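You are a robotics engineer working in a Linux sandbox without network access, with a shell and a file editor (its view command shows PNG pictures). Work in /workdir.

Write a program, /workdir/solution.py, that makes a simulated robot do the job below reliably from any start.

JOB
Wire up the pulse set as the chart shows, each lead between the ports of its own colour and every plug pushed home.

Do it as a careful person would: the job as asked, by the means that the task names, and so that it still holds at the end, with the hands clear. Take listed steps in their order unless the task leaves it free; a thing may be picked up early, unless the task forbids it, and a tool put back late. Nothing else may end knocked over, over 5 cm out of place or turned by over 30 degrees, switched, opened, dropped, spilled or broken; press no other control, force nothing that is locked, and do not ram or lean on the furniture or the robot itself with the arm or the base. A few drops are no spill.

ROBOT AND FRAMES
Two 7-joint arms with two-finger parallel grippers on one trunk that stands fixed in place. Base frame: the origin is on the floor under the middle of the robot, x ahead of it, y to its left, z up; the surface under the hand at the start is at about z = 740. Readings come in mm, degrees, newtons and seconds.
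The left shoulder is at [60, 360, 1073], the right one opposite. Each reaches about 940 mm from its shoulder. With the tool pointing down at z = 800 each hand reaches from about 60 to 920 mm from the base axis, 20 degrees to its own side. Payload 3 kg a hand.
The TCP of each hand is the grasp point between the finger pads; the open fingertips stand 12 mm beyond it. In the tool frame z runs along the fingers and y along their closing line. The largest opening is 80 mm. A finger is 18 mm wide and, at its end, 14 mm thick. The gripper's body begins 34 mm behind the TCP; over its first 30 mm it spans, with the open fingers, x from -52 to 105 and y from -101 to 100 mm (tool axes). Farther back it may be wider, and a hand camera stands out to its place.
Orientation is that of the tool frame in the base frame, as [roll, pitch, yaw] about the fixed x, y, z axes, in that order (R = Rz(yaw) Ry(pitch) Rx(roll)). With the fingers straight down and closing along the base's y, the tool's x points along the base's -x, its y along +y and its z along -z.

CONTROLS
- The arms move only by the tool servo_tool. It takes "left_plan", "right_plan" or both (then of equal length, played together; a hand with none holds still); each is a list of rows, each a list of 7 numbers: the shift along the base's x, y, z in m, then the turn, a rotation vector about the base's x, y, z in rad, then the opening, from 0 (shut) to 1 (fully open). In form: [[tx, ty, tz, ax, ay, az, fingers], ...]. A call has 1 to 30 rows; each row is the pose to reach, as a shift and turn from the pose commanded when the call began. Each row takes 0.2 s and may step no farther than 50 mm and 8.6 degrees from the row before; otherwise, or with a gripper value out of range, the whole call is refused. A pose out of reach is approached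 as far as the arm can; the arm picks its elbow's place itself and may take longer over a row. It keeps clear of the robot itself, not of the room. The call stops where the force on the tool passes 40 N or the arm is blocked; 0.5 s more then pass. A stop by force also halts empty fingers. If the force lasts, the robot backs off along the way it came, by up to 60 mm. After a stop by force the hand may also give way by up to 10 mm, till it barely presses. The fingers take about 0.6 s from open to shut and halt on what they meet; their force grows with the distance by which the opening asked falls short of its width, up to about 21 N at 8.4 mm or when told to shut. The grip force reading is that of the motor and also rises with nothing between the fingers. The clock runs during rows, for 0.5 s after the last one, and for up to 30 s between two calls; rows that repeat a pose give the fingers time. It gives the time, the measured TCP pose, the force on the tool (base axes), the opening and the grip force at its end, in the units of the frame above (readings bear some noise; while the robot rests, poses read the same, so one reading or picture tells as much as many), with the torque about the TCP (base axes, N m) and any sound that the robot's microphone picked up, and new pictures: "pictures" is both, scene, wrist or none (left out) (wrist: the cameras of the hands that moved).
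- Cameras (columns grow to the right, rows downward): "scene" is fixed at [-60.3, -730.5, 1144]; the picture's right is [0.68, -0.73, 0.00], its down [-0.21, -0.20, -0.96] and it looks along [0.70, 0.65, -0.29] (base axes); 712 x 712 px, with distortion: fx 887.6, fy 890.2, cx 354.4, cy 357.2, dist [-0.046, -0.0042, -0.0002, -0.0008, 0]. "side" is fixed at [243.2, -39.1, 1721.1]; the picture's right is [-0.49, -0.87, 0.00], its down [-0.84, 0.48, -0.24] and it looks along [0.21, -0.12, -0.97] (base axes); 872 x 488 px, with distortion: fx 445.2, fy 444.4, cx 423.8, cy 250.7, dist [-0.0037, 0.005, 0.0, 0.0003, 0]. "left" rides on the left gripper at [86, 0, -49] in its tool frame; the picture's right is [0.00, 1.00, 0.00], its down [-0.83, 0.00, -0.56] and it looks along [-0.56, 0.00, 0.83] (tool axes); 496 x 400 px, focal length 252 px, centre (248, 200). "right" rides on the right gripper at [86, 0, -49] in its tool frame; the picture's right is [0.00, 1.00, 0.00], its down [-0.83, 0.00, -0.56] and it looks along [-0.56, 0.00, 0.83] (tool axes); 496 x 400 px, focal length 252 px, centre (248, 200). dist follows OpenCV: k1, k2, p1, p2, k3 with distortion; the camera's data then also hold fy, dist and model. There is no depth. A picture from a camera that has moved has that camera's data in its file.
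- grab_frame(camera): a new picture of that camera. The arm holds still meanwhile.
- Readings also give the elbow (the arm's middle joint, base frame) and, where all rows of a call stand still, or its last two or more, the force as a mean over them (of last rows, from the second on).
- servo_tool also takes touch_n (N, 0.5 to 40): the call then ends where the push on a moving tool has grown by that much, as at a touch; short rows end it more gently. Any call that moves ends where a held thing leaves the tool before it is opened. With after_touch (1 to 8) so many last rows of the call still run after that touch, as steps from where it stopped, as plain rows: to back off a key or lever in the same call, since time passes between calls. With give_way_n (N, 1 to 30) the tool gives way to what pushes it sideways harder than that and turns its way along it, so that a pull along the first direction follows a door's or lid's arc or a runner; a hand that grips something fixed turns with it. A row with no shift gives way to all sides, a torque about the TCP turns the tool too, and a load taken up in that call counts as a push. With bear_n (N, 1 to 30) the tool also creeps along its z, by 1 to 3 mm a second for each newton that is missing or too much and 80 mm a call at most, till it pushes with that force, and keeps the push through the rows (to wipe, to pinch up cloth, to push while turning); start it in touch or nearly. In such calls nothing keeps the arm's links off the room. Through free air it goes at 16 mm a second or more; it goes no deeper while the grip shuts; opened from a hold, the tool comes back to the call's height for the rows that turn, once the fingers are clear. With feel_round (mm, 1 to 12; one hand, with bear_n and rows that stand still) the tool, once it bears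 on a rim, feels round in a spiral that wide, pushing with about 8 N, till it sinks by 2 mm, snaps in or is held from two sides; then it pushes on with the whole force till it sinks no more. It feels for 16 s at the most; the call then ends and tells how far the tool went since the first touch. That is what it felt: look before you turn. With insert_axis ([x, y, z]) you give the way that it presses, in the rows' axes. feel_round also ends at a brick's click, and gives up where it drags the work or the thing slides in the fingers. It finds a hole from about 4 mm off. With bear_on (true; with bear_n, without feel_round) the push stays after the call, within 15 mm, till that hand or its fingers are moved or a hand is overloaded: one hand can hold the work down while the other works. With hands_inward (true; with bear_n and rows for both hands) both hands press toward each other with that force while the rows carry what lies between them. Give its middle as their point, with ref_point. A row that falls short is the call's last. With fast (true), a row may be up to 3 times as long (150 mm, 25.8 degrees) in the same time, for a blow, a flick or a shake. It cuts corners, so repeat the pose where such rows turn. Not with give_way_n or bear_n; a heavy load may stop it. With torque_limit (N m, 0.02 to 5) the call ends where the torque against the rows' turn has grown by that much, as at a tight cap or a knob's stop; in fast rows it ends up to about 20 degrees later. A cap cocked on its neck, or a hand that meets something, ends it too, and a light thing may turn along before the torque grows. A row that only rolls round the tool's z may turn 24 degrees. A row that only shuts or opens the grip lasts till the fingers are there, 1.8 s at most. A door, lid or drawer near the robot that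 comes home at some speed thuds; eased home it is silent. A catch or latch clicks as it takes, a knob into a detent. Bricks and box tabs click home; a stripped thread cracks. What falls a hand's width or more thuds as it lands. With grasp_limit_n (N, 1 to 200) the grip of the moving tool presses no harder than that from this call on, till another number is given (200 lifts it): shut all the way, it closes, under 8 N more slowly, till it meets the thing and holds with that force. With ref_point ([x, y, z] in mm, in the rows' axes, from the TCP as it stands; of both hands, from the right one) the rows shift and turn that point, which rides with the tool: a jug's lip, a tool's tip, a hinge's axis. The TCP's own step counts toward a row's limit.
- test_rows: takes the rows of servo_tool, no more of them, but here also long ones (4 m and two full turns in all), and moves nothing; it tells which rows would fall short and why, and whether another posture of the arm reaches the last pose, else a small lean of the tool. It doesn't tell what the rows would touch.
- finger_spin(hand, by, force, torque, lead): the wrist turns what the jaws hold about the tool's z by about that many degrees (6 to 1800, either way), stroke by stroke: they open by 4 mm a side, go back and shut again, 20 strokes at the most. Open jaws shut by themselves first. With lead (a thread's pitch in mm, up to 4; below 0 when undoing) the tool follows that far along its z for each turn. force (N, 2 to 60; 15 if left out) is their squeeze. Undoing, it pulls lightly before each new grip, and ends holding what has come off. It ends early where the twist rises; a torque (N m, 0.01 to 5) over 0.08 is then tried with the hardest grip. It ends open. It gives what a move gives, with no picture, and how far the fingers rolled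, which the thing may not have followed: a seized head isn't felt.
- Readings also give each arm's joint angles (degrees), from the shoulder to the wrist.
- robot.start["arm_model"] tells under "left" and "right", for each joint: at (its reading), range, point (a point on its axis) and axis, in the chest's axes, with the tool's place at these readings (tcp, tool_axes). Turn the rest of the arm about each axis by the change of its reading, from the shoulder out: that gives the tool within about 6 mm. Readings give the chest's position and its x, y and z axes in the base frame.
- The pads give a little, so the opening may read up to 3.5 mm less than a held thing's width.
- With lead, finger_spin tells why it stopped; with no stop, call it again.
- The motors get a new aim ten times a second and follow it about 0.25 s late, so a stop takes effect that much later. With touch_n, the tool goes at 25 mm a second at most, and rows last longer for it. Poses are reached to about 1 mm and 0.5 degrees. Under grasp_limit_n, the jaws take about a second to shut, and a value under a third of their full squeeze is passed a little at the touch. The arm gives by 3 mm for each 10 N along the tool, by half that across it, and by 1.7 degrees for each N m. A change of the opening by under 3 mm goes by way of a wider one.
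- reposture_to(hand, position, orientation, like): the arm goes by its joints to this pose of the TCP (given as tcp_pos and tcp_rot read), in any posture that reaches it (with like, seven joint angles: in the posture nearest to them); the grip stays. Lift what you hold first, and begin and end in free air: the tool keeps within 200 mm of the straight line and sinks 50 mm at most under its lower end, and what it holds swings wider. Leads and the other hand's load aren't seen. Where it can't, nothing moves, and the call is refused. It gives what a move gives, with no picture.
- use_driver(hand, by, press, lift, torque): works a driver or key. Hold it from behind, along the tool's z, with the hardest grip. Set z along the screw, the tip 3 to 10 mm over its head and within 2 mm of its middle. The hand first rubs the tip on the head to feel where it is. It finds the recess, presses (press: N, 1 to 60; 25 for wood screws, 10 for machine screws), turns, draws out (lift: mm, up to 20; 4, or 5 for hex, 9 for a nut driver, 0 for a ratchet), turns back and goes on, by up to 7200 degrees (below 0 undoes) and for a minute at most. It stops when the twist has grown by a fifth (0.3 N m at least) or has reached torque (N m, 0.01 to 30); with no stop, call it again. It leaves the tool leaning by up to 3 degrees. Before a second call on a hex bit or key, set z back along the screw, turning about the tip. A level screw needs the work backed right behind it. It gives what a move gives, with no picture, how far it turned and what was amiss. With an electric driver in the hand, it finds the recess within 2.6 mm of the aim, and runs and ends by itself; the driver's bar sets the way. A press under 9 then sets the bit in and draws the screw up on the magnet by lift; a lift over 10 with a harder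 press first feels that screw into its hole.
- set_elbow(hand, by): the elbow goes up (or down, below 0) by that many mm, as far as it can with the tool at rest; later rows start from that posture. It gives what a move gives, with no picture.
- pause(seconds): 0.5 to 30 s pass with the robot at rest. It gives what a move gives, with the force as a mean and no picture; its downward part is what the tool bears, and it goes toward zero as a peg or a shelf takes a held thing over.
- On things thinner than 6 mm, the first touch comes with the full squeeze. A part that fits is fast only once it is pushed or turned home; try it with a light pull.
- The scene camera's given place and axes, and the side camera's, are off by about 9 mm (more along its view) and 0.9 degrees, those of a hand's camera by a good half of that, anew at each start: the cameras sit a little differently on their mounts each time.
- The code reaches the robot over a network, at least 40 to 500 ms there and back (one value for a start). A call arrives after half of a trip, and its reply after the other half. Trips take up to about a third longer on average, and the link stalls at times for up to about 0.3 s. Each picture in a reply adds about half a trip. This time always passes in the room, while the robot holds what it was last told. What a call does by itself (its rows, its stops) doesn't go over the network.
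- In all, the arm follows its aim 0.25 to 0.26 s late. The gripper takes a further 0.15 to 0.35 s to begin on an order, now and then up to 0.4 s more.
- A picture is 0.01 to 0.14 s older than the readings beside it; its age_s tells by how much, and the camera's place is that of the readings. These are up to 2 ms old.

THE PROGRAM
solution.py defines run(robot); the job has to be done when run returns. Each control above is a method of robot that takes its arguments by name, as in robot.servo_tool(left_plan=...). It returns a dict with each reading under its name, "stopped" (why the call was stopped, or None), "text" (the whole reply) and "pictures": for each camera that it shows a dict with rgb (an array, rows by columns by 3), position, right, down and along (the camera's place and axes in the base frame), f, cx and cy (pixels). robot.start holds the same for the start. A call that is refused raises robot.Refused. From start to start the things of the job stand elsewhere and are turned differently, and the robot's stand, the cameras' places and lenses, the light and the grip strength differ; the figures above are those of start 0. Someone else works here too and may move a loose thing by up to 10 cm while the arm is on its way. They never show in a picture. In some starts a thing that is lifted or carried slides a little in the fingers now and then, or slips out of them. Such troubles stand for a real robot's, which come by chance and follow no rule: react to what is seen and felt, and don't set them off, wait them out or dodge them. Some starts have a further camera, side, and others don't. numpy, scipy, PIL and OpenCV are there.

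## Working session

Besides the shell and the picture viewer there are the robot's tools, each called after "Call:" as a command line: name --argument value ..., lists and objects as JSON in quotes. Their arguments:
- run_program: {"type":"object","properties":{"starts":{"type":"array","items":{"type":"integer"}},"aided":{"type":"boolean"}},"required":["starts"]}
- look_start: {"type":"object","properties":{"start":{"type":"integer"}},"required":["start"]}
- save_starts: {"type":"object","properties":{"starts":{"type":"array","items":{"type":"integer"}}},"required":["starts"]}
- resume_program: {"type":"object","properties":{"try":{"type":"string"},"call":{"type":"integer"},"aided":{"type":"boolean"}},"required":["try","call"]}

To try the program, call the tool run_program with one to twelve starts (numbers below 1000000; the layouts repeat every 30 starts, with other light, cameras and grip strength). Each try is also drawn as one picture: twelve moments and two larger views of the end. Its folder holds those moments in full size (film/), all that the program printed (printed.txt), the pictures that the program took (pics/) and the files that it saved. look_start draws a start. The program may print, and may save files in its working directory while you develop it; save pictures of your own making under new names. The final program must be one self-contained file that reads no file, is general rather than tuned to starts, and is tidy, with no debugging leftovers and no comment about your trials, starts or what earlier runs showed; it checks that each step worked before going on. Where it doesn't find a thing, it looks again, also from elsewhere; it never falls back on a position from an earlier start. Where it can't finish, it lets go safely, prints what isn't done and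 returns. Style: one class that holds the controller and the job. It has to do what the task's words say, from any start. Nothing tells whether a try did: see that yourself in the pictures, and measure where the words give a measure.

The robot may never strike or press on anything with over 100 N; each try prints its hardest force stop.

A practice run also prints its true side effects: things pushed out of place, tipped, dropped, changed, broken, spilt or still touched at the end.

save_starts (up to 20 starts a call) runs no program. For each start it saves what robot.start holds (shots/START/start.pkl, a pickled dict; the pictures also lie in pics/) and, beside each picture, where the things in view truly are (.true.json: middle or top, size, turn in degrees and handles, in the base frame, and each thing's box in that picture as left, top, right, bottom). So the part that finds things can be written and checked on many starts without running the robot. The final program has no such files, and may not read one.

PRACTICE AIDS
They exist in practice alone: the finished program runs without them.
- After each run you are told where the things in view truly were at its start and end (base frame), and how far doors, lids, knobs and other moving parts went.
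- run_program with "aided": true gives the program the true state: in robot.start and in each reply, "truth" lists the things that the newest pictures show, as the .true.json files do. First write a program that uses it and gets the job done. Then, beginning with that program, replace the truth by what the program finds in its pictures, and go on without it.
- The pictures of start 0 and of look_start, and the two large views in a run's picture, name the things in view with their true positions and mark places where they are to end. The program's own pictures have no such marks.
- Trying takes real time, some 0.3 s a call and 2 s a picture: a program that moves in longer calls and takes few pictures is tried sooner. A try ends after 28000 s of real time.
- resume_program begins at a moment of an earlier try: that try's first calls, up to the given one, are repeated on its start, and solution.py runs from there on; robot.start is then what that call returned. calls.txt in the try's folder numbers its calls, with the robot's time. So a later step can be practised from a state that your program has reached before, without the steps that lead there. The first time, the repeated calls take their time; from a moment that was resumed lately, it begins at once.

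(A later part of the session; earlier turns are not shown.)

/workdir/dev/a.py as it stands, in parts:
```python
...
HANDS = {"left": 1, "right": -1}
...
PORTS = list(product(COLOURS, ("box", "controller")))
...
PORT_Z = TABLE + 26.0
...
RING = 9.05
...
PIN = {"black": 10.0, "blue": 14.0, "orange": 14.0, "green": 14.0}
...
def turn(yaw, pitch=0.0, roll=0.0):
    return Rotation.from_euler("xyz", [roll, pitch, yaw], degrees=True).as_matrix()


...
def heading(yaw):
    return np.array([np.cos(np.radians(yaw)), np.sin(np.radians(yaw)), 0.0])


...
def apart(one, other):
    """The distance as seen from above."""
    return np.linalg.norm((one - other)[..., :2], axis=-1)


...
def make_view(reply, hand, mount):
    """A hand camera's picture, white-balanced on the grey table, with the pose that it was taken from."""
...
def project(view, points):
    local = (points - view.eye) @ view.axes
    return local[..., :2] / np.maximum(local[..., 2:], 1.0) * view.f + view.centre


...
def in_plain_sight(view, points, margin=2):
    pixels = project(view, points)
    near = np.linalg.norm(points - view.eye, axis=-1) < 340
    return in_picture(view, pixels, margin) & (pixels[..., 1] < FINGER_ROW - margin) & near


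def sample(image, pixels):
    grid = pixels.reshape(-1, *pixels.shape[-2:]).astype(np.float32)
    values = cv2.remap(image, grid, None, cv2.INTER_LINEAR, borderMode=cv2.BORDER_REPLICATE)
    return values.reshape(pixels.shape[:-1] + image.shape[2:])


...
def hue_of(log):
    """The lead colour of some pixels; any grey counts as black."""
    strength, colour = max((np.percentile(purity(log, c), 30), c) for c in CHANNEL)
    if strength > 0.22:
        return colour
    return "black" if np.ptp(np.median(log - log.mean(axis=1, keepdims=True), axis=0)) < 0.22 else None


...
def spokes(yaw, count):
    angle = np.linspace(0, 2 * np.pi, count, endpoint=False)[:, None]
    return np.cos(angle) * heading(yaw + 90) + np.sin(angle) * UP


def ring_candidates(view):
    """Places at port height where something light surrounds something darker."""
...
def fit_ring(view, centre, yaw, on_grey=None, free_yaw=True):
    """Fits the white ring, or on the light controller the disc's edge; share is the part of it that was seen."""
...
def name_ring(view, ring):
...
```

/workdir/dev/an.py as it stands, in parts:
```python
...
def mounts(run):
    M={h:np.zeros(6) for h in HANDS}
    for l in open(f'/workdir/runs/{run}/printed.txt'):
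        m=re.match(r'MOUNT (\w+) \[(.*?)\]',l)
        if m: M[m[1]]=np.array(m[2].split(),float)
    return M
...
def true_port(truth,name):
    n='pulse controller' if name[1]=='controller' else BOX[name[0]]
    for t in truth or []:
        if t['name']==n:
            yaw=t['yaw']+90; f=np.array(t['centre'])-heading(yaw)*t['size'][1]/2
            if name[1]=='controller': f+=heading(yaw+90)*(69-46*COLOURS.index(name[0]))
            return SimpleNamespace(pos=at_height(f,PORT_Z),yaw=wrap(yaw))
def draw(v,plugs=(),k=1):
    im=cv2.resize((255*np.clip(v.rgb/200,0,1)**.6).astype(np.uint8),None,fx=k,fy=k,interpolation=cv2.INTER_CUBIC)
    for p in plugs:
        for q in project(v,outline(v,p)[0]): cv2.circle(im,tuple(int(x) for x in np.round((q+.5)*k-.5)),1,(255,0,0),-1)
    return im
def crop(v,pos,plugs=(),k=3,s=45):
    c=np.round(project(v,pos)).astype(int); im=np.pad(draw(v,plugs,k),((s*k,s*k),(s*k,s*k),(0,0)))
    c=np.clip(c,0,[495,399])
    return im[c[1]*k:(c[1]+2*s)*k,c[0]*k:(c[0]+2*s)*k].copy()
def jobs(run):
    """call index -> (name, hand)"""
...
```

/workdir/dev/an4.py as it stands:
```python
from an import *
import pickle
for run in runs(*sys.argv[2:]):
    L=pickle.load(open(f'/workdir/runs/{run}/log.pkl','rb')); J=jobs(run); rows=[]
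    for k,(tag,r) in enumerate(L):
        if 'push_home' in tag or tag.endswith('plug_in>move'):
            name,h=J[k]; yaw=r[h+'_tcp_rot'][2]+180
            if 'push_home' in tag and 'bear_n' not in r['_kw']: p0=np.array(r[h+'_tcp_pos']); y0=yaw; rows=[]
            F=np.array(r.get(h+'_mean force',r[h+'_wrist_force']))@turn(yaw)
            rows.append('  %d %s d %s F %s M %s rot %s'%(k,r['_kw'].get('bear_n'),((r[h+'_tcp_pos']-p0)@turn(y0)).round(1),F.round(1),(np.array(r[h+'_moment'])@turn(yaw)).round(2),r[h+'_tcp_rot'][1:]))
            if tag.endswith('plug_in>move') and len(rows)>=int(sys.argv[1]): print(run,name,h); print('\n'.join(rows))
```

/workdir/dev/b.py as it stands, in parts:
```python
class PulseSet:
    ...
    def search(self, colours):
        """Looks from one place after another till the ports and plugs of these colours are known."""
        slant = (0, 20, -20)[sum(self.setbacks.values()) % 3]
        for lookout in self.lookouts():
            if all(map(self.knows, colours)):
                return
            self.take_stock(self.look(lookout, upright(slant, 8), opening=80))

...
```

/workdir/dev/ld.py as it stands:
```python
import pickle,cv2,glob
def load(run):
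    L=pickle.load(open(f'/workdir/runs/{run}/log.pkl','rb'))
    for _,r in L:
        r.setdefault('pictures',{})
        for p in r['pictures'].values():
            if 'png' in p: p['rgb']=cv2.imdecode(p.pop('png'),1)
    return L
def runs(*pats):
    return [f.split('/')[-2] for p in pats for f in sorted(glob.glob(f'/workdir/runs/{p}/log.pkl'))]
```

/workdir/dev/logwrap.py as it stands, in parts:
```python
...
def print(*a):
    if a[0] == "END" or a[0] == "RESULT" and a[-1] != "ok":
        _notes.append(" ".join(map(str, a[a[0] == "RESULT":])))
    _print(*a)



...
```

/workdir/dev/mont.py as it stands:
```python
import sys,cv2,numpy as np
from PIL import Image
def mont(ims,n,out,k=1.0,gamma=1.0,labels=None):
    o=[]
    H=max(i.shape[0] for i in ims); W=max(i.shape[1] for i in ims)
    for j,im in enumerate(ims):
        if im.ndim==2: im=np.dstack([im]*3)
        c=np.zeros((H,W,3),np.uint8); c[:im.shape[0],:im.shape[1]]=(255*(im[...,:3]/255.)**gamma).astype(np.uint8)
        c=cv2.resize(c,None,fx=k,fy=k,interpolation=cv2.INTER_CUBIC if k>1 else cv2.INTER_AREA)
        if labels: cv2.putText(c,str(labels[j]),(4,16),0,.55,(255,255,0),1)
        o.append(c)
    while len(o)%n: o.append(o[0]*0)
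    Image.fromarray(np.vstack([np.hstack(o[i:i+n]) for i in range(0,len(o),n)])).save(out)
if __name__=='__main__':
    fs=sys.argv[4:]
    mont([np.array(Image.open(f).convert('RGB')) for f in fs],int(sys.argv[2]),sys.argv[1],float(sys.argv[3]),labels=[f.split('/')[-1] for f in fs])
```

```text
truly, at the start (base frame, mm): black lead middle [404.0, -25.0, 743.0]; black plug middle [499.0, -66.0, 746.0], turned -87.0 degrees; black plug middle [494.0, 27.0, 746.0], turned -87.0 degrees; blue lead middle [455.0, 106.0, 743.0]; blue plug middle [581.0, -41.0, 746.0], turned -99.0 degrees; blue plug middle [621.0, 205.0, 746.0], turned -99.0 degrees; orange lead middle [385.0, -258.0, 742.0]; orange plug middle [506.0, -108.0, 746.0], turned -79.0 degrees; orange plug middle [555.0, -352.0, 746.0], turned -79.0 degrees; green lead middle [496.0, -92.0, 743.0]; green plug middle [601.0, -83.0, 746.0], turned -112.0 degrees; green plug middle [567.0, -170.0, 746.0], turned -112.0 degrees; battery pack middle [712.0, 104.0, 763.0], turned -87.0 degrees; blue palm pad middle [780.0, 213.0, 770.0], turned -82.0 degrees; pulse controller middle [734.0, -61.0, 765.0], turned -82.0 degrees; orange palm pad middle [711.0, -348.0, 770.0], turned -100.0 degrees
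truly, at the end (base frame, mm): black lead middle [559.0, 41.0, 755.0]; black plug middle [662.0, 0.0, 766.0], turned -83.0 degrees; black plug middle [637.0, 99.0, 766.0], turned -86.0 degrees; blue lead middle [553.0, 82.0, 749.0]; blue plug middle [669.0, -45.0, 766.0], turned -84.0 degrees; blue plug middle [705.0, 203.0, 766.0], turned -83.0 degrees; orange lead middle [506.0, -217.0, 749.0]; orange plug middle [674.0, -91.0, 766.0], turned -84.0 degrees; orange plug middle [635.0, -334.0, 766.0], turned -100.0 degrees; green lead middle [587.0, -183.0, 752.0]; green plug middle [678.0, -136.0, 766.0], turned -84.0 degrees; green plug middle [680.0, -236.0, 766.0], turned -92.0 degrees; purple peg middle [420.0, 449.0, 761.0], turned 90.0 degrees; green peg middle [380.0, 449.0, 761.0], turned 90.0 degrees; red peg middle [420.0, 413.0, 761.0], turned 90.0 degrees; pink peg middle [380.0, 413.0, 761.0], turned 90.0 degrees
                                                                                                                                                                                                                                                                                                                                                                                                                                                                                                                                                                                                                                                                                                                                                                                                                                                                                                                                                                                                                                                                                                                                                                                                                                                                                                                                                                                                                                                                                                              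                                                                                                                                                                                                                                                                                                                                                                                                                                                                                                                                                                                                                                                                                                                                                                                                                                                                                                                                                                                                                    
('black', 'controller') the plug has to be gripped anew; END 8 1

start 3002: the program ran to its end; ended at 644 s after 240 calls; force stops 0; side effects: none; picture: runs/034_start3002/film.png
truly, at the start (base frame, mm): black lead middle [489.0, 41.0, 743.0]; black plug middle [586.0, 6.0, 746.0], turned -83.0 degrees; black plug middle [575.0, 98.0, 746.0], turned -83.0 degrees; blue lead middle [412.0, 74.0, 741.0]; blue plug middle [541.0, -69.0, 746.0], turned -98.0 degrees; blue plug middle [575.0, 177.0, 746.0], turned -98.0 degrees; orange lead middle [466.0, -211.0, 742.0]; orange plug middle [631.0, -89.0, 746.0], turned -99.0 degrees; orange plug middle [593.0, -335.0, 746.0], turned -99.0 degrees; green lead middle [519.0, -234.0, 743.0]; green plug middle [577.0, -146.0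, 746.0], turned -60.0 degrees; green plug middle [624.0, -226.0, 746.0], turned -60.0 degrees; blue palm pad middle [752.0, 211.0, 770.0], turned -69.0 degrees; battery pack middle [750.0, 84.0, 763.0], turned -91.0 degrees; bear body middle [658.0, 404.0, 754.0], turned -82.0 degrees; orange palm pad middle [760.0, -343.0, 770.0], turned -88.0 degrees
truly, at the end (base frame, mm): black lead middle [590.0, 39.0, 754.0]; black plug middle [686.0, -5.0, 766.0], turned -93.0 degrees; black plug middle [676.0, 85.0, 766.0], turned -91.0 degrees; blue lead middle [533.0, 56.0, 749.0]; blue plug middle [685.0, -51.0, 766.0], turned -93.0 degrees; blue plug middle [681.0, 182.0, 766.0], turned -69.0 degrees; orange lead middle [537.0, -234.0, 749.0]; orange plug middle [682.0, -97.0, 766.0], turned -94.0 degrees; orange plug middle [683.0, -346.0, 766.0], turned -88.0 degrees; green lead middle [597.0, -187.0, 753.0]; green plug middle [679.0, -142.0, 766.0], turned -94.0 degrees; green plug middle [702.0, -227.0, 766.0], turned -96.0 degrees; green peg middle [430.0, 449.0, 761.0], turned 90.0 degrees; purple peg middle [470.0, 449.0, 761.0], turned 90.0 degrees; pink peg middle [430.0, 413.0, 761.0], turned 90.0 degrees; red peg middle [470.0, 413.0, 761.0], turned 90.0 degrees
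                                                                                                                                                                                                                                                                                                                                                                                                                                                                                                                                                                                                                                                                                                                                                                                                                                                                                                                                                                                                                                                                                                                                                                                                                                                                                                                                                                                                                                                                                                                                                                                                                                                                                                                                                                                                                                                                                                                                                                                                                                                                                                                                                                                                                                                                                                                                                                                                                                                                                                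                                                                                           
END 8 0

start 3003: the program ran to its end; ended at 783 s after 252 calls; force stops 0; side effects: none; picture: runs/034_start3003/film.png
truly, at the start (base frame, mm): black lead middle [504.0, 5.0, 744.0]; black plug middle [604.0, -23.0, 746.0], turned -79.0 degrees; black plug middle [585.0, 69.0, 746.0], turned -78.0 degrees; blue lead middle [528.0, 109.0, 742.0]; blue plug middle [683.0, -8.0, 746.0], turned -87.0 degrees; blue plug middle [670.0, 241.0, 746.0], turned -87.0 degrees; orange lead middle [533.0, -167.0, 742.0]; orange plug middle [681.0, -43.0, 746.0], turned -90.0 degrees; orange plug middle [681.0, -292.0, 746.0], turned -90.0 degrees; green lead middle [598.0, -186.0, 743.0]; green plug middle [700.0, -159.0, 746.0], turned -101.0 degrees; green plug middle [682.0, -250.0, 746.0], turned -101.0 degrees; yellow peg middle [520.0, 391.0, 761.0], turned 90.0 degrees; blue peg middle [480.0, 391.0, 761.0], turned 90.0 degrees; white peg middle [520.0, 427.0, 761.0], turned 90.0 degrees; orange peg middle [480.0, 427.0, 761.0], turned 90.0 degrees
truly, at the end (base frame, mm): black lead middle [663.0, 85.0, 754.0]; black plug middle [758.0, 47.0, 766.0], turned -97.0 degrees; black plug middle [751.0, 124.0, 766.0], turned -85.0 degrees; blue lead middle [596.0, 102.0, 749.0]; blue plug middle [755.0, 1.0, 766.0], turned -97.0 degrees; blue plug middle [736.0, 231.0, 766.0], turned -66.0 degrees; orange lead middle [595.0, -180.0, 749.0]; orange plug middle [749.0, -44.0, 766.0], turned -98.0 degrees; orange plug middle [729.0, -306.0, 766.0], turned -81.0 degrees; green lead middle [653.0, -143.0, 753.0]; green plug middle [743.0,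 -90.0, 766.0], turned -98.0 degrees; green plug middle [747.0, -192.0, 766.0], turned -82.0 degrees; pink peg middle [480.0, 463.0, 761.0], turned 90.0 degrees; green peg middle [480.0, 499.0, 761.0], turned 90.0 degrees; orange peg middle [480.0, 427.0, 761.0], turned 90.0 degrees; red peg middle [520.0, 463.0, 761.0], turned 90.0 degrees
                                                                                                                                                                                                                                                                                                                                                                                                                                                                                                                                                                                                                                                                                                                                                                                                                                                                                                                                                                                                                                                                                                                                                                                                                                                                                                                                                                                                                                                                                                                                                                                                                                                                                                                                                                                                                                                                                                                                                                                                                                                                                                                                         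                                                                                                                                                                                                                                                                                                                                                                                                                                                  
END 8 0

start 3005: the program ran to its end; ended at 694 s after 243 calls; force stops 0; side effects: none; picture: runs/034_start3005/film.png
truly, at the start (base frame, mm): black lead middle [459.0, 201.0, 743.0]; black plug middle [531.0, 127.0, 746.0], turned -109.0 degrees; black plug middle [562.0, 215.0, 746.0], turned -109.0 degrees; blue lead middle [367.0, 131.0, 742.0]; blue plug middle [541.0, 47.0, 746.0], turned -76.0 degrees; blue plug middle [479.0, 288.0, 746.0], turned -76.0 degrees; orange lead middle [406.0, -138.0, 742.0]; orange plug middle [546.0, -5.0, 746.0], turned -87.0 degrees; orange plug middle [561.0, -254.0, 746.0], turned -87.0 degrees; green lead middle [523.0, -65.0, 743.0]; green plug middle [620.0, -23.0, 746.0], turned -93.0 degrees; green plug middle [615.0, -116.0, 746.0], turned -93.0 degrees; yellow peg middle [420.0, 441.0, 761.0], turned 90.0 degrees; white peg middle [420.0, 477.0, 761.0], turned 90.0 degrees; blue peg middle [380.0, 441.0, 761.0], turned 90.0 degrees; bear arm middle [493.0, 500.0, 748.0], turned -86.0 degrees
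truly, at the end (base frame, mm): black lead middle [563.0, 136.0, 754.0]; black plug middle [672.0, 103.0, 766.0], turned -95.0 degrees; black plug middle [633.0, 183.0, 766.0], turned -91.0 degrees; blue lead middle [550.0, 186.0, 749.0]; blue plug middle [670.0, 57.0, 766.0], turned -96.0 degrees; blue plug middle [727.0, 304.0, 766.0], turned -81.0 degrees; orange lead middle [504.0, -104.0, 749.0]; orange plug middle [665.0, 11.0, 766.0], turned -97.0 degrees; orange plug middle [638.0, -228.0, 766.0], turned -96.0 degrees; green lead middle [567.0, -85.0, 753.0]; green plug middle [660.0, -35.0, 766.0], turned -96.0 degrees; green plug middle [660.0, -135.0, 766.0], turned -84.0 degrees; white peg middle [420.0, 477.0, 761.0], turned 90.0 degrees; red peg middle [420.0, 513.0, 761.0], turned 90.0 degrees; orange peg middle [380.0, 477.0, 761.0], turned 90.0 degrees; yellow peg middle [420.0, 441.0, 761.0], turned 90.0 degrees
                                                                                                                                                                                                                                                                                                                                                                                                                                                                                                                                                                                                                                                                                                                                                                                                                                                                                                                                                                                                                                                                                                                                                                                                                                                                                                                                                                                                                                                                                                            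                                                                                                                                                                                                                                                                                                                                                                                                                                                                                                                                                                                                                                                                                                                                                                                                                                                                                                                                                                                                                                                                               
END 8 0

start 3006: the program ran to its end; ended at 1072 s after 286 calls; force stops 0; side effects: none; picture: runs/034_start3006/film.png
truly, at the start (base frame, mm): black lead middle [501.0, 174.0, 743.0]; black plug middle [588.0, 119.0, 746.0], turned -95.0 degrees; black plug middle [597.0, 212.0, 746.0], turned -95.0 degrees; blue lead middle [451.0, 137.0, 742.0]; blue plug middle [624.0, 51.0, 746.0], turned -77.0 degrees; blue plug middle [566.0, 293.0, 746.0], turned -77.0 degrees; orange lead middle [437.0, -116.0, 742.0]; orange plug middle [579.0, 15.0, 746.0], turned -87.0 degrees; orange plug middle [591.0, -234.0, 746.0], turned -87.0 degrees; green lead middle [512.0, -122.0, 743.0]; green plug middle [609.0,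 -81.0, 746.0], turned -94.0 degrees; green plug middle [604.0, -174.0, 746.0], turned -94.0 degrees; blue palm pad middle [749.0, 306.0, 770.0], turned -86.0 degrees; battery pack middle [754.0, 180.0, 763.0], turned -102.0 degrees; orange palm pad middle [762.0, -244.0, 770.0], turned -105.0 degrees; tone speaker middle [751.0, -131.0, 765.0], turned -90.0 degrees
truly, at the end (base frame, mm): black lead middle [555.0, 123.0, 750.0]; black plug middle [676.0, 91.0, 767.0], turned -89.0 degrees; black plug middle [601.0, 209.0, 746.0], turned -71.0 degrees; blue lead middle [527.0, 167.0, 749.0]; blue plug middle [678.0, 46.0, 766.0], turned -91.0 degrees; blue plug middle [672.0, 300.0, 766.0], turned -86.0 degrees; orange lead middle [533.0, -105.0, 749.0]; orange plug middle [677.0, 0.0, 766.0], turned -91.0 degrees; orange plug middle [689.0, -223.0, 766.0], turned -105.0 degrees; green lead middle [593.0, -95.0, 753.0]; green plug middle [677.0, -46.0, 766.0], turned -91.0 degrees; green plug middle [695.0, -133.0, 766.0], turned -89.0 degrees; orange peg middle [430.0, 477.0, 761.0], turned 90.0 degrees; pink peg middle [430.0, 513.0, 761.0], turned 90.0 degrees; blue peg middle [430.0, 441.0, 761.0], turned 90.0 degrees; white peg middle [470.0, 477.0, 761.0], turned 90.0 degrees
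                                                                                                                                                                                                                                                                                                                                                                                                                                                                                                                                                                                                                                                                                                                                                                                                                                                                                                                                                                                                                                                                                                                                                                                                                                                                                                                                                                                                                                                                                                                                                                                                                                                                                                                                                                                                                                                                                                                                                                                                                                                                                                                                                                                                                                                                                                                                                                                                                                                                                                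                                                                                           
END 7 0
```

```bash
cd /workdir; grep -E '^(STOCK|MOUNT|CONNECT|Not)' runs/034_start3006/printed.txt | cut -c1-130 | awk 'NR<12 || /CONNECT|MOUNT|Not/ || NR%8==0'; cd dev; export OMP_NUM_THREADS=1; python3 - <<'EOF'
from an import *
run='034_start3006'; L=load(run); M=mounts(run)
P=np.array([754,180,0.])-60*heading(-12); P[2]=PORT_Z; ims=[];lab=[]
for k,(tag,r) in enumerate(L):
    for h in HANDS:
        if h in r['pictures'] and k:
            v=make_view(r,h,M[h])
            if in_plain_sight(v,P,10) and np.linalg.norm(P-v.eye)<260 and len(ims)<16:
                c=[(p,y) for p,y in ring_candidates(v) if apart(p,P)<12]
                ring=fit_ring(v,*(c[0] if c else (P,-12)))
                s=''
                if ring:
                    d=spokes(ring.yaw,24); q=[sample(v.log,project(v,ring.pos+d*r_)) for r_ in (2.9,6,9.05,12.5)]
                    s=(round(ring.share,2),ring.on_grey,round(ring.swell,1),name_ring(v,ring),[round(float(np.median(x.min(axis=1))),2) for x in q],hue_of(q[1]),hue_of(q[3]))
                print(k,h[0],int(np.linalg.norm(P-v.eye)),len(c),s)
                ims.append(crop(v,P,k=3,s=40)); lab.append(str(k))
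mont(ims,4,'m.png',1,1,lab)
EOF
```

```text
MOUNT right [-6.66 -1.16  1.27  0.01 -0.43  0.3 ] 0.14 13
STOCK {'blu': [(623, 50, 13, 0.8)], 'ora': [(588, -233, 3, 0.7), (578, 15, 2, 0.67), (768, -308, 153, 0.34)], 'gre': [(608, -81, -
MOUNT left [-5.41 -4.55  6.23 -0.62  0.14  0.1 ] 0.2 14
STOCK {'bla': [(599, 212, -6, 0.8), (589, 119, -6, 0.72), (716, 229, 57, 0.33)], 'blu': [(622, 51, 13, 0.71)], 'ora': [(588, -233,
STOCK {'bla': [(589, 119, -6, 0.72), (597, 212, -5, 0.68)], 'blu': [(622, 51, 13, 0.71), (564, 293, 13, 0.67), (764, 267, 175, 0.3
STOCK {'bla': [(598, 211, -5, 0.89), (589, 119, -5, 0.76), (459, 180, -112, 0.32)], 'blu': [(565, 293, 14, 0.8), (621, 50, 13, 0.7
STOCK {'bla': [(588, 119, -6, 0.78), (597, 212, -5, 0.68)], 'blu': [(564, 293, 13, 0.74), (621, 50, 13, 0.71), (764, 267, 175, 0.3
STOCK {'bla': [(588, 119, -6, 0.78), (597, 212, -5, 0.68)], 'blu': [(564, 293, 13, 0.74), (622, 51, 12, 0.71), (764, 267, 175, 0.3
STOCK {'bla': [(588, 119, -6, 0.78), (597, 212, -5, 0.68)], 'blu': [(564, 293, 13, 0.74), (622, 51, 12, 0.71), (833, 357, -4, 0.56
STOCK {'bla': [(590, 119, -6, 0.84), (597, 212, -5, 0.68)], 'blu': [(564, 293, 13, 0.74), (622, 51, 13, 0.73), (833, 357, -4, 0.56
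STOCK {'bla': [(588, 119, -5, 0.64), (598, 212, -3, 0.6)], 'blu': [(564, 293, 13, 0.74), (621, 50, 12, 0.74), (833, 357, -4, 0.56)
STOCK {'bla': [(589, 119, -6, 0.85), (599, 212, -6, 0.52), (540, 22, 5, 0.47)], 'blu': [(564, 293, 12, 0.76), (621, 51, 14, 0.62),
CONNECT ('blue', 'box') left [564. 292. 746.] 13 [685. 302. 766.] 4
CONNECT ('green', 'box') right [ 601. -173.  746.] -4 [ 705. -131.  766.] 0
CONNECT ('green', 'controller') right [611. -79. 746.] 0 [683. -46. 766.] -1
CONNECT ('orange', 'box') right [ 588. -234.  746.] 1 [ 699. -226.  766.] -16
CONNECT ('orange', 'controller') right [578.  15. 746.] 2 [686.  -2. 766.] 1
CONNECT ('blue', 'controller') left [623.  50. 746.] 13 [682.  46. 766.] 0
STOCK {'bla': [(588, 119, -6, 0.78), (597, 211, -6, 0.68), (464, 221, 70, 0.33)]} 6
STOCK {'bla': [(590, 119, -5, 0.87), (598, 212, -5, 0.51), (456, 133, -77, 0.35), (464, 221, 70, 0.33)]} 6
STOCK {'bla': [(596, 211, -5, 0.78), (588, 119, -5, 0.78), (455, 136, -79, 0.44), (463, 218, 70, 0.35)]} 6
STOCK {'bla': [(597, 210, -6, 0.92), (588, 118, -7, 0.88), (456, 134, -76, 0.37), (463, 218, 70, 0.35), (468, 199, -147, 0.35)]} 7
CONNECT ('black', 'controller') left [588. 118. 746.] -7 [686.  91. 766.] 1
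STOCK {'bla': [(601, 209, 20, 0.72), (456, 134, -76, 0.37), (463, 218, 70, 0.35)]} 7
STOCK {'bla': [(603, 210, 20, 0.83), (456, 134, -76, 0.37), (463, 218, 70, 0.35), (586, 90, -172, 0.32)]} 7
STOCK {'bla': [(600, 210, 20, 0.77), (578, 93, -169, 0.3)]} 7
STOCK {'bla': [(601, 208, 19, 0.84), (571, 85, -180, 0.35), (541, 174, 26, 0.32)]} 7
Not done: the black lead is not plugged in at its box end
12 l 238 1 (0.85, False, 0.1, None, [4.05, 2.83, 4.62, 3.27], None, 'black')
17 l 237 1 (0.9, False, 0.0, None, [3.99, 2.77, 4.7, 3.26], None, 'black')
18 l 231 2 (0.98, False, -0.0, None, [4.04, 2.81, 5.07, 3.39], None, 'black')
21 l 212 0 (0.6, False, -0.0, ('black', 'box'), [4.02, 3.59, 4.53, 3.63], 'black', 'black')
22 l 213 1 (0.88, False, -0.0, None, [3.95, 2.92, 4.6, 3.29], None, 'black')
27 l 195 0 (0.9, False, 0.0, None, [3.87, 2.6, 4.92, 3.28], None, 'black')
195 l 234 1 (0.94, False, -0.1, None, [3.86, 2.68, 4.6, 3.13], None, 'black')
196 l 232 1 (0.96, False, 0.0, None, [3.98, 2.77, 5.05, 3.34], None, 'black')
199 l 210 0 (0.62, False, -0.1, ('black', 'box'), [4.07, 3.66, 4.69, 3.68], 'black', 'black')
200 l 206 3 (0.9, False, -0.0, None, [4.06, 3.11, 4.68, 3.36], None, 'black')
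202 l 233 1 (0.96, False, 0.0, None, [3.97, 2.55, 5.06, 3.24], None, 'black')
205 l 195 0 (0.85, False, -0.0, None, [3.94, 2.85, 4.86, 3.31], None, 'black')
255 l 234 1 (0.9, False, -0.1, None, [4.05, 2.83, 4.74, 3.31], None, 'black')
256 l 232 1 (0.98, False, -0.0, None, [3.92, 2.57, 4.95, 3.27], None, 'black')
259 l 213 0 (0.52, False, 0.1, ('black', 'box'), [4.03, 3.61, 4.59, 3.66], 'black', 'black')
260 l 210 2 (0.92, False, -0.0, None, [3.85, 2.93, 4.7, 3.26], None, 'black')
```

View /workdir/dev/m.png

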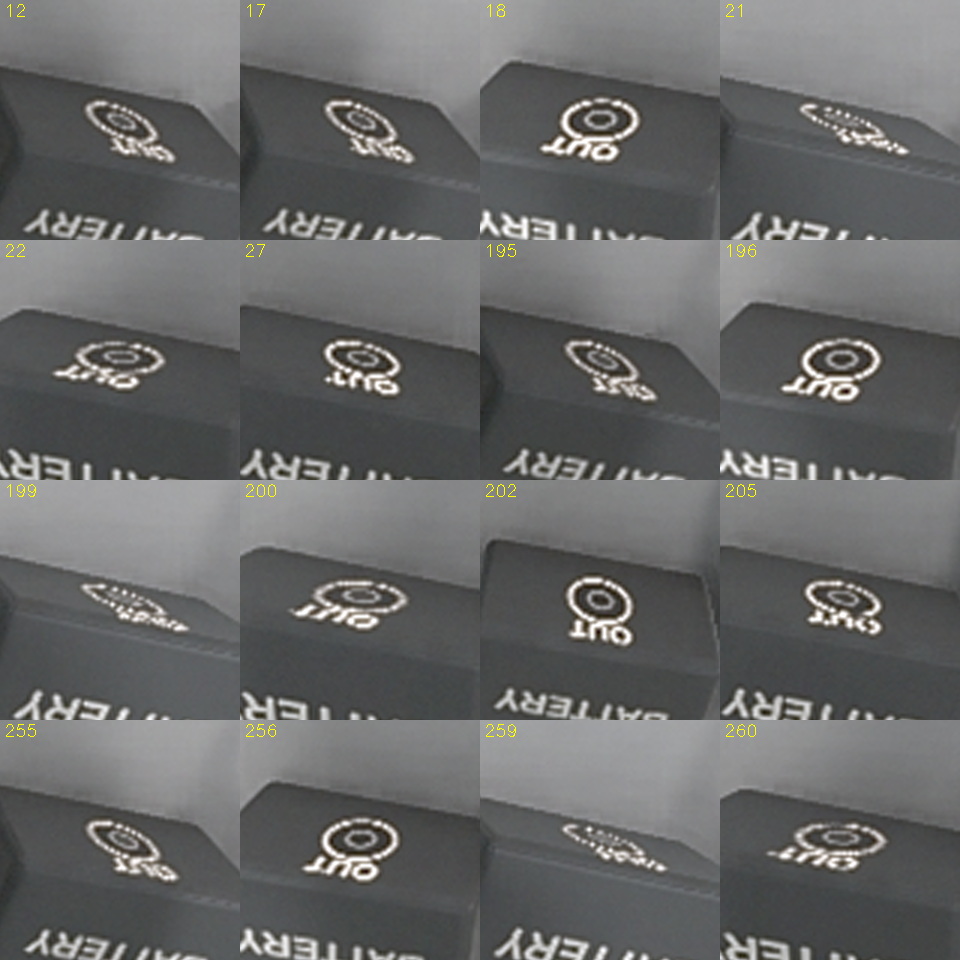

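```bash
cd /workdir/dev; export OMP_NUM_THREADS=1; ls ../shots | tr '\n' ' '; ls ../shots/3 ../shots/3/pics; cat > t_names.py <<'EOF'
from an import *
import pickle,json,glob,os
def layout_ports(n):
    T={}
    for f in glob.glob(f'/workdir/shots/{n%30}/**/*.true.json',recursive=True):
        d=json.load(open(f))
        for t in (d if isinstance(d,list) else d['things']): T[t['name']]=t
    return {name:true_port(T.values(),name) for name in PORTS}
def seated_at(run):
    out={};k=0
    for l in open(f'/workdir/runs/{run}/printed.txt'):
        m=re.match(r'\s+#(\d+)',l)
        if m: k=int(m[1])
        m=re.match(r"RESULT \('(\w+)', '(\w+)'\) ok",l)
        if m: out[m[1],m[2]]=k
    return out
def work(run):
    if os.path.exists(f'rings/{run}.pkl'): return
    L=load(run); M=mounts(run); P=layout_ports(int(run.split('start')[1])); S=seated_at(run); out=[]
    for k,(tag,r) in enumerate(L):
        if not re.search('calibrate|search|look_over|sight_port',tag): continue
        for h in HANDS:
            if h in r['pictures']:
                v=make_view(r,h,M[h])
                for c,y in ring_candidates(v):
                    g=fit_ring(v,c,y)
                    if g and g.share>0.72+g.distance/1800 and abs(g.swell)<1.1:
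                        lab=[n for n,p in P.items() if p and apart(p.pos,g.pos)<(22 if n[1]=='controller' else 16) and abs((p.pos-g.pos)@heading(p.yaw+90))<9]
                        d=spokes(g.yaw,24)
                        out.append(dict(run=run,k=k,h=h,lab=lab[0] if lab else None,seated=bool(lab) and S.get(lab[0],1e9)<k,old=name_ring(v,g),pos=g.pos,yaw=g.yaw,share=g.share,dist=g.distance,grey=g.on_grey,med=float(np.median(v.rgb)),
                            s=np.array([sample(v.rgb,project(v,g.pos+d*q)) for q in (2.9,5.2,6.0,RING,12.5,14.5)])))
    pickle.dump(out,open(f'rings/{run}.pkl','wb'))
if __name__=='__main__':
    from multiprocessing import Pool
    os.makedirs('rings',exist_ok=True)
    print([n for n in range(30) if not all(layout_ports(n).values())])
    Pool(2).map(work,runs(*sys.argv[1:]),1)
EOF
time python3 t_names.py '025*' '028*' '029*' '031*' '034*' 2>&1 | tail -5
```

```text
0 1 10 11 12 13 14 15 16 17 18 19 2 20 21 22 23 24 25 26 27 28 29 3 4 5 6 7 8 9 ../shots/3:
pics
start.pkl

../shots/3/pics:
000_left.json
000_left.png
000_left.true.json
000_right.json
000_right.png
000_right.true.json
000_scene.json
000_scene.png
000_scene.true.json
000_side.json
000_side.png
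000_side.true.json
Still running in the background as job /tmp/bash_jobs.1000/5089bb5c7555 (pid 6272).
```

```bash
cd /workdir; for s in 68 98; do grep -v '^STOCK' runs/034_start$s/printed.txt | awk '/CONNECT \(.blue., .controller/{f=1} f{print} /RESULT \(/{f=0}' | grep -E 'CONNECT|PLUG|HELD|RING|ENTER|PUSH|TOW|pick>look|push_home|line_up>look' | cut -c1-150 | sed -E 's/ plug_in>push_home>move//; s/\{.*//' | head -38; echo; done
```

```text
CONNECT ('blue', 'controller') right [463.  -6. 746.] 2 [616.   8. 766.] 2
   #211 pick>look>move 583.6 r [476.0, -15.0, 788.5] [179.9, 3.9, -178.3] F [0.19, -0.04, -0.1] o 24.2 
PLUG [472.4 -15.1 746.5] 1.0 0.73 0.73 0.70 dz 0.9 pitch -0.6
TOW [446. -16. 746.] 1 107.2 True 5.6
CONNECT ('blue', 'controller') right [427. -20. 746.] -3 [620.   7. 766.] 3
   #233 pick>look>move 653.4 r [431.4, -20.8, 787.7] [-180.0, 3.7, 174.1] F [0.37, 0.05, -0.38] o 24.3 
PLUG [426.5 -21.7 746.5] -7.1 0.75 0.76 0.75 dz 1.3 pitch -2.2
   #237 pick>look>move 661.4 r [430.5, -21.7, 757.1] [-179.9, 4.1, 172.5] F [-0.07, -0.16, 0.18] o 12.1 
HELD [ 4.72 -0.   10.29] [ 4.25  0.44 10.32] 0.7
   #241 line_up>look>move 672.8 r [564.9, 6.2, 776.9] [180.0, 3.8, -177.9] F [0.02, -0.06, -0.16] o 12.0 
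RING [-0.   0.5  0. ] (array([-0.18,  0.09,  0.  ]), 2.3, 0.9)
   #242 line_up>look>move 674.9 r [577.4, 4.6, 776.3] [-179.8, 4.3, -177.8] F [-0.27, -0.03, -0.11] o 12.0 
RING [1.5 0.1 0. ] (array([ 0.64, -0.08,  0.  ]), 2.3, 0.88)
   #249 685.8 r [595.2, 7.3, 776.3] [-179.9, 3.7, -177.8] F [-7.9, -2.2, 3.0] o 12.0 
ENTER [ 0.6   1.23 -0.43]
   #250 688.6 r [600.0, 7.2, 778.5] [179.9, 2.3, -178.0] F [-4.64, -1.45, 3.79] o 12.0 
PUSH 4.0 [5.12 0.89 1.16] sunk -2.0 dipped 2.1 
   #251 691.4 r [602.7, 7.2, 778.4] [-180.0, 2.2, -178.1] F [-8.65, -3.96, 6.22] o 12.0 
PUSH 6.0 [7.8  0.72 1.01] sunk -1.9 dipped 2.1 
   #252 694.2 r [605.9, 8.1, 778.4] [179.9, 2.2, -177.9] F [-11.23, -2.25, 6.33] o 12.0 
PUSH 7.5 [11.03  1.6   1.01] sunk -1.9 dipped 2.1 
   #253 697.0 r [609.7, 9.2, 778.3] [179.8, 2.4, -177.8] F [-9.74, -0.79, 8.44] o 12.0 
PUSH 8.5 [14.91  2.61  1.  ] sunk -1.8 dipped 2.1 
   #254 699.9 r [612.7, 9.4, 778.2] [179.8, 2.4, -177.8] F [-10.11, 0.05, 8.65] o 12.0 
PUSH 9.5 [17.92  2.68  0.9 ] sunk -1.7 dipped 2.1 
   #255 702.7 r [616.8, 10.0, 777.9] [179.8, 2.4, -177.9] F [-12.01, -0.42, 9.93] o 12.0 
PUSH 10.5 [22.04  3.07  0.6 ] sunk -1.4 dipped 2.1 
CONNECT ('blue', 'controller') right [540.   4. 746.] 6 [631.  10. 766.] 1
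   #267 pick>look>move 740.5 r [542.8, 3.4, 788.4] [-179.9, 3.9, -174.4] F [0.15, 0.02, 0.04] o 23.6 
PLUG [539.9   3.3 746.5] 5.3 0.79 0.80 0.82 dz 0.7 pitch -0.3
   #271 pick>look>move 748.7 r [543.0, 2.6, 757.3] [179.7, 4.1, -174.9] F [0.02, 0.04, -0.04] o 12.0 
HELD [ 3.81  0.   10.56] [ 3.07  0.47 10.61] 0.75
   #275 line_up>look>move 759.5 r [576.3, 7.8, 775.8] [-179.9, 4.1, 179.9] F [-0.25, 0.04, -0.34] o 12.0 
RING [0. 0. 0.] (array([ 0.01, -0.25,  0.  ]), -0.1, 1.0)
   #276 line_up>look>move 761.5 r [587.5, 9.2, 777.1] [-179.9, 4.1, 179.9] F [-0.08, 0.3, -0.07] o 12.0 
RING [1.5 0.5 0. ] (array([0.48, 0.3 , 0.  ]), -0.1, 0.79)
   #281 770.1 r [607.4, 9.9, 776.4] [-179.9, 3.9, -180.0] F [-1.9, 1.9, -2.3] o 12.0 
ENTER [ 2.46  0.61 -0.45]

CONNECT ('blue', 'controller') right [464.  -6. 746.] 3 [616.   8. 766.] 3
   #209 pick>look>move 534.0 r [476.9, -14.2, 789.9] [-179.9, 3.9, -178.8] F [-0.14, 0.13, -0.07] o 23.9 
PLUG [472.4 -14.1 746.5] 1.2 0.67 0.67 0.71 dz -0.7 pitch 0.2
TOW [446. -15. 746.] 1 106.7 True 5.6
CONNECT ('blue', 'controller') right [425. -18. 746.] -8 [620.   8. 766.] 2
   #231 pick>look>move 598.4 r [430.0, -19.5, 789.0] [179.9, 3.7, 177.2] F [0.24, 0.15, 0.16] o 23.9 
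PLUG [426.9 -19.3 746.5] -4.4 0.62 0.71 0.66 dz 1.0 pitch -6.7
   #235 pick>look>move 605.8 r [430.4, -19.8, 756.6] [180.0, 3.8, 175.7] F [0.12, -0.01, -0.29] o 12.4 
HELD [4.24 0.   9.84] [ 2.24  0.45 10.05] 0.55
   #239 line_up>look>move 616.2 r [563.1, 6.6, 776.6] [-179.9, 3.8, -178.4] F [-0.16, 0.26, -0.15] o 12.4 
RING [-0.   0.5  0. ] (array([0.02, 0.3 , 0.  ]), 1.8, 0.9)
   #240 line_up>look>move 618.0 r [574.9, 6.5, 775.6] [-179.9, 3.8, -178.4] F [-0.19, 0.01, 0.14] o 12.4 
RING [0.7 0.  0. ] (array([0.59, 0.03, 0.  ]), 1.8, 0.65)
   #245 625.6 r [595.9, 7.7, 775.1] [180.0, 4.0, -177.9] F [0.4, -0.1, -0.9] o 12.0 
ENTER [ 3.44  0.14 -1.08]
   #246 628.4 r [597.2, 8.0, 776.6] [180.0, 0.2, -178.2] F [-7.61, -1.86, 4.69] o 12.0 
PUSH 4.0 [ 4.02  0.25 -1.38] sunk -0.5 dipped 3.7 
   #247 631.2 r [603.1, 8.6, 777.2] [-179.8, 0.2, -178.2] F [-5.08, -1.75, 6.39] o 12.0 
PUSH 6.0 [ 9.94  0.62 -0.78] sunk -1.1 dipped 4.1 
   #248 634.0 r [603.6, 8.8, 777.4] [-179.7, 0.1, -178.2] F [-9.68, -3.04, 7.16] o 12.0 
PUSH 7.5 [10.42  0.79 -0.62] sunk -1.3 dipped 4.1 
   #249 636.8 r [608.0, 9.8, 776.9] [-179.8, 0.2, -178.1] F [-9.91, -1.55, 7.83] o 12.0 
PUSH 8.5 [14.87  1.71 -1.08] sunk -0.8 dipped 4.1 
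   #250 639.6 r [610.7, 10.5, 776.7] [-179.9, 0.2, -178.0] F [-10.78, -0.03, 8.79] o 12.0 
PUSH 9.5 [17.59  2.39 -1.28] sunk -0.6 dipped 4.1 
   #251 642.5 r [614.1, 11.2, 776.3] [-179.9, 0.3, -178.0] F [-11.47, -0.16, 9.89] o 12.0 
PUSH 10.5 [21.03  2.98 -1.63] sunk -0.2 dipped 4.3 
   #252 645.3 r [617.3, 11.4, 776.0] [-179.9, -1.0, -178.0] F [-12.84, 0.38, 12.09] o 11.9 
PUSH 11.5 [23.96  3.08 -2.53] sunk 0.0 dipped 5.3 
CONNECT ('blue', 'controller') left [536.   6. 746.] 5 [630.  11. 766.] 0
   #265 pick>look>move 688.0 l [540.2, 7.5, 789.4] [-179.7, 4.0, -174.2] F [-0.15, 0.07, 0.02] o 24.1 
PLUG [536.5   6.6 746.5] 5.5 0.76 0.76 0.76 dz 0.5 pitch -0.2
   #269 pick>look>move 694.9 l [540.0, 6.1, 757.0] [179.7, 4.2, -174.6] F [-0.01, 0.06, -0.23] o 11.9 
HELD [ 4.15  0.   10.23] [ 4.37  0.15 10.21] 0.68
   #273 line_up>look>move 704.7 l [577.0, 11.2, 776.4] [-179.9, 4.0, 179.5] F [-0.24, 0.01, -0.07] o 11.9 
RING [-0.7  0.   0. ] (array([-0.64, -0.04,  0.  ]), -0.4, 1.0)
   #274 line_up>look>move 706.4 l [587.3, 10.6, 776.6] [-179.9, 4.0, 179.5] F [0.18, -0.16, -0.19] o 11.9 
RING [ 0.7 -0.   0. ] (array([ 0.22, -0.13,  0.  ]), -0.4, 0.81)
```

```bash
cd /workdir/dev; export OMP_NUM_THREADS=1; cat > see.py <<'EOF'
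from an import *
ims=[];lab=[]
for arg in sys.argv[1:]:
    run,ks=arg.split(':'); L=load(run); M=mounts(run)
    for k in map(int,ks.split(',')):
        h=[h for h in HANDS if h in L[k][1]['pictures']][0]
        ims.append(draw(make_view(L[k][1],h,M[h]))[100:400,50:450]); lab.append('%s %d'%(run,k))
mont(ims,3,'m.png',1,1,lab)
EOF
python3 see.py 034_start68:233,237,242 034_start98:231,235,240; python3 an4.py 99 034_start68 >/dev/null; python3 - <<'EOF'
from an import *
import pickle
for run,a,b in (('034_start68',249,256),('034_start98',245,253)):
    L=pickle.load(open(f'/workdir/runs/{run}/log.pkl','rb'))
    for k in range(a,b+1): r=L[k][1]; print(k,r.get('right_mean force'),r['right_moment'],r['right_gripper_force'],[l for l in r['text'].split('\n') if 'heard' in l])
EOF
```

```text
249 None [-0.05, 0.03, -0.06] 33.7 []
250 [-4.64, -1.45, 3.79] [0.0, -0.01, -0.02] 33.8 []
251 [-8.65, -3.96, 6.22] [-0.08, -0.08, -0.1] 33.9 []
252 [-11.23, -2.25, 6.33] [-0.03, -0.09, 0.01] 34.0 []
253 [-9.74, -0.79, 8.44] [0.01, -0.11, -0.09] 34.4 []
254 [-10.11, 0.05, 8.65] [0.04, -0.14, -0.01] 34.0 []
255 [-12.01, -0.42, 9.93] [0.01, -0.14, -0.05] 34.4 []
256 None [-0.02, -0.11, 0.0] 34.1 []
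245 None [0.02, -0.03, 0.04] 33.9 []
246 [-7.61, -1.86, 4.69] [-0.04, -0.01, -0.03] 33.7 []
247 [-5.08, -1.75, 6.39] [-0.05, -0.09, -0.04] 34.2 []
248 [-9.68, -3.04, 7.16] [0.01, -0.1, -0.03] 33.6 []
249 [-9.91, -1.55, 7.83] [-0.01, -0.15, -0.06] 33.7 []
250 [-10.78, -0.03, 8.79] [0.0, -0.11, 0.02] 33.4 []
251 [-11.47, -0.16, 9.89] [0.04, -0.15, 0.01] 34.0 []
252 [-12.84, 0.38, 12.09] [0.02, -0.18, -0.01] 33.6 []
253 None [-0.04, -0.08, 0.0] 34.5 []
```

View /workdir/dev/m.png

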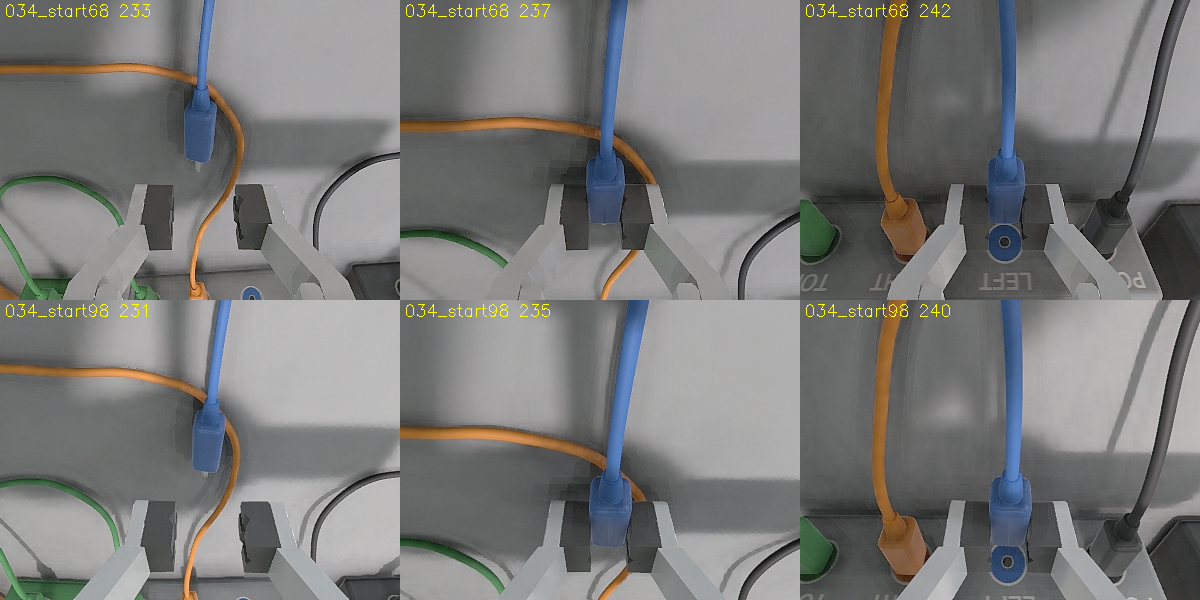

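```bash
cd /workdir/dev; export OMP_NUM_THREADS=1; cat > an13.py <<'EOF'
from an import *
import pickle
S=[]
for run in runs(*sys.argv[1:]):
    L=pickle.load(open(f'/workdir/runs/{run}/log.pkl','rb')); J=jobs(run)
    for k,(tag,r) in enumerate(L):
        if 'push_home' in tag:
            name,h=J[k]; yaw=r[h+'_tcp_rot'][2]+180
            if 'bear_n' not in r['_kw']: cur=dict(run=run,k=k,name=name,grip=r[h+'_gripper_force'],rows=[],snap=None); S.append(cur); continue
            if cur['snap']: continue
            F=np.array(r[h+'_mean force'])@turn(yaw); M=np.array(r.get(h+'_mean moment',r[h+'_moment']))@turn(yaw)*1000
            tip=11.5+PIN[name[0]]
            Mt=M-np.cross([tip,0,-10.5],F)
            cur['rows'].append((*F,*Mt))
            if 'snap' in r['text']: cur['snap']=len(cur['rows'])
print([k for k in r if 'left' in k])
for n in (2,3,4,5):
    A=np.array([s['rows'] for s in S if s['snap']==n])
    print('snap at',n,len(A))
    for i in range(n): print('   Fx',np.percentile(A[:,i,0],[10,50,90]).round(1),'|Fy|',np.percentile(abs(A[:,i,1]),[50,90]).round(1),'My',np.percentile(A[:,i,4],[3,10,50,90]).round(),'|Mz|',np.percentile(abs(A[:,i,5]),[50,90]).round())
for s in S:
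    if not s['snap'] or s['snap']>4: A=np.array(s['rows']); print(s['run'],s['k'],s['name'][0],s['name'][1][0],round(s['grip']),s['snap'],'Fx',A[:,0].round().astype(int),'Fy',A[:,1].round().astype(int),'My',A[:,4].round().astype(int),'Mz',A[:,5].round().astype(int))
EOF
python3 an13.py '025*' '028*' '029*' '031*' '034*' | tr -s ' '
```

```text
['left_tcp_pos', 'left_tcp_rot', 'left_wrist_force', 'left_moment', 'left_opening', 'left_gripper_force', 'left_joint angles', 'left_elbow']
snap at 2 70
 Fx [-7.9 -6.8 -5.7] |Fy| [1.2 2.9] My [-39. -27. 9. 40.] |Mz| [19. 36.]
 Fx [-9.3 -6.9 -6.3] |Fy| [1.6 2.8] My [-58. -25. 7. 36.] |Mz| [16. 44.]
snap at 3 146
 Fx [-5.1 -3.9 -2.4] |Fy| [1.1 2.8] My [-37. -24. 6. 38.] |Mz| [14. 30.]
 Fx [-9.2 -8. -6.9] |Fy| [1.3 3.4] My [-59. -34. -1. 34.] |Mz| [17. 36.]
 Fx [-9.7 -7.6 -6.8] |Fy| [1.4 3.5] My [-52. -35. 5. 38.] |Mz| [17. 46.]
snap at 4 85
 Fx [-3.7 -2. -1.5] |Fy| [1.1 2.4] My [-39. -26. 3. 33.] |Mz| [16. 32.]
 Fx [-8.2 -6.9 -5.5] |Fy| [1.3 3.1] My [-50. -33. 3. 33.] |Mz| [15. 37.]
 Fx [-10.5 -8.2 -7. ] |Fy| [1.3 3.1] My [-56. -40. -2. 32.] |Mz| [21. 43.]
 Fx [-12.4 -10.2 -8.7] |Fy| [1.3 3.1] My [-74. -54. -11. 30.] |Mz| [23. 52.]
snap at 5 8
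 Fx [-2.8 -1.7 -0.8] |Fy| [1. 3.2] My [-21. -18. 12. 17.] |Mz| [13. 31.]
 Fx [-7.5 -6.7 -5.8] |Fy| [1.8 3.7] My [-26. -26. 2. 16.] |Mz| [16. 33.]
 Fx [-10.3 -8.9 -7.8] |Fy| [1.3 3.8] My [-60. -59. -17. 17.] |Mz| [21. 36.]
 Fx [-11.3 -9.7 -8.4] |Fy| [1.5 2.8] My [-40. -38. -20. 25.] |Mz| [16. 48.]
 Fx [-12.6 -9.9 -8.5] |Fy| [1.1 3. ] My [-75. -56. -18. 11.] |Mz| [60. 86.]
025_start10 162 green c 27 7 Fx [ -2 -8 -9 -10 -10 -11 -14] Fy [-1 -2 -2 -1 -2 -3 -3] My [ 44 1 8 -32 -52 2 -286] Mz [ -4 48 12 36 74 98 415]
025_start12 61 green c 44 6 Fx [ -2 -8 -12 -12 -15 -8] Fy [-1 -1 -4 -2 -3 -2] My [ 30 -3 -4 -73 -14 -65] Mz [ 2 -6 52 19 62 172]
025_start12 88 green b 44 5 Fx [ -1 -6 -9 -9 -12] Fy [-1 -1 -1 -2 -2] My [ 14 22 18 -20 -84] Mz [19 14 5 1 1]
029_start18 190 green c 38 5 Fx [-1 -7 -8 -8 -9] Fy [ 0 -2 -2 -2 -1] My [ 17 9 -60 -34 -9] Mz [-33 -34 36 49 54]
029_start21 93 green b 33 5 Fx [ -1 -7 -9 -11 -11] Fy [ 1 0 -1 0 1] My [ 14 -26 -58 -36 -24] Mz [-10 12 5 -3 -3]
029_start23 165 blue b 42 5 Fx [ -1 -6 -9 -10 -10] Fy [1 1 0 1 1] My [-22 13 5 -19 -8] Mz [ 7 15 30 -17 17]
029_start27 138 orange c 45 5 Fx [ -3 -9 -13 -12 -15] Fy [2 3 4 2 3] My [ 6 7 -27 6 -44] Mz [-15 -33 -24 11 85]
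029_start27 166 green c 45 5 Fx [-3 -7 -8 -8 -8] Fy [3 2 0 1 0] My [ 10 -25 -6 -42 -12] Mz [-6 32 38 47 81]
031_start131 145 green c 36 None Fx [ -5 -10 -12 -12 -9 -10 -12 -13] Fy [-1 -1 -3 -3 -3 -3 -3 -2] My [ 2 20 36 6 -27 14 33 122] Mz [ 4 62 146 152 186 205 233 268]
031_start2026 225 black c 44 None Fx [ -7 -7 -8 -9 -10 -11 -13 -14] Fy [0 2 2 2 3 3 3 4] My [ -31 -2 13 34 -196 -254 -335 -345] Mz [ -3 -51 -22 -75 -250 -374 -486 -375]
031_start2026 275 black c 45 None Fx [ -6 -7 -11 -9 -13 -12 -13 -14] Fy [1 1 2 1 1 1 1 0] My [ 12 4 -104 -291 -229 -333 -325 -339] Mz [ -4 -4 -196 -371 -286 -372 -430 -407]
031_start253 164 green c 43 5 Fx [-2 -7 -8 -8 -9] Fy [-5 -6 -4 -4 -4] My [ 19 -2 17 34 -32] Mz [ 31 -16 17 30 88]
031_start64 230 blue c 23 5 Fx [ -3 -6 -8 -11 -9] Fy [-1 -2 -2 -1 -1] My [-16 -23 -51 21 54] Mz [ 6 9 -7 -15 -66]
034_start68 249 blue c 34 None Fx [ -5 -9 -11 -10 -10 -12] Fy [-1 -4 -2 0 0 0] My [ 37 -11 -46 2 -27 -13] Mz [ 13 -6 57 -79 -21 -51]
034_start98 245 blue c 34 None Fx [ -8 -5 -10 -10 -11 -11 -13] Fy [-2 -2 -3 -1 0 0 1] My [ 30 21 -20 -54 1 -20 -7] Mz [ 11 1 40 -29 11 4 -31]
```

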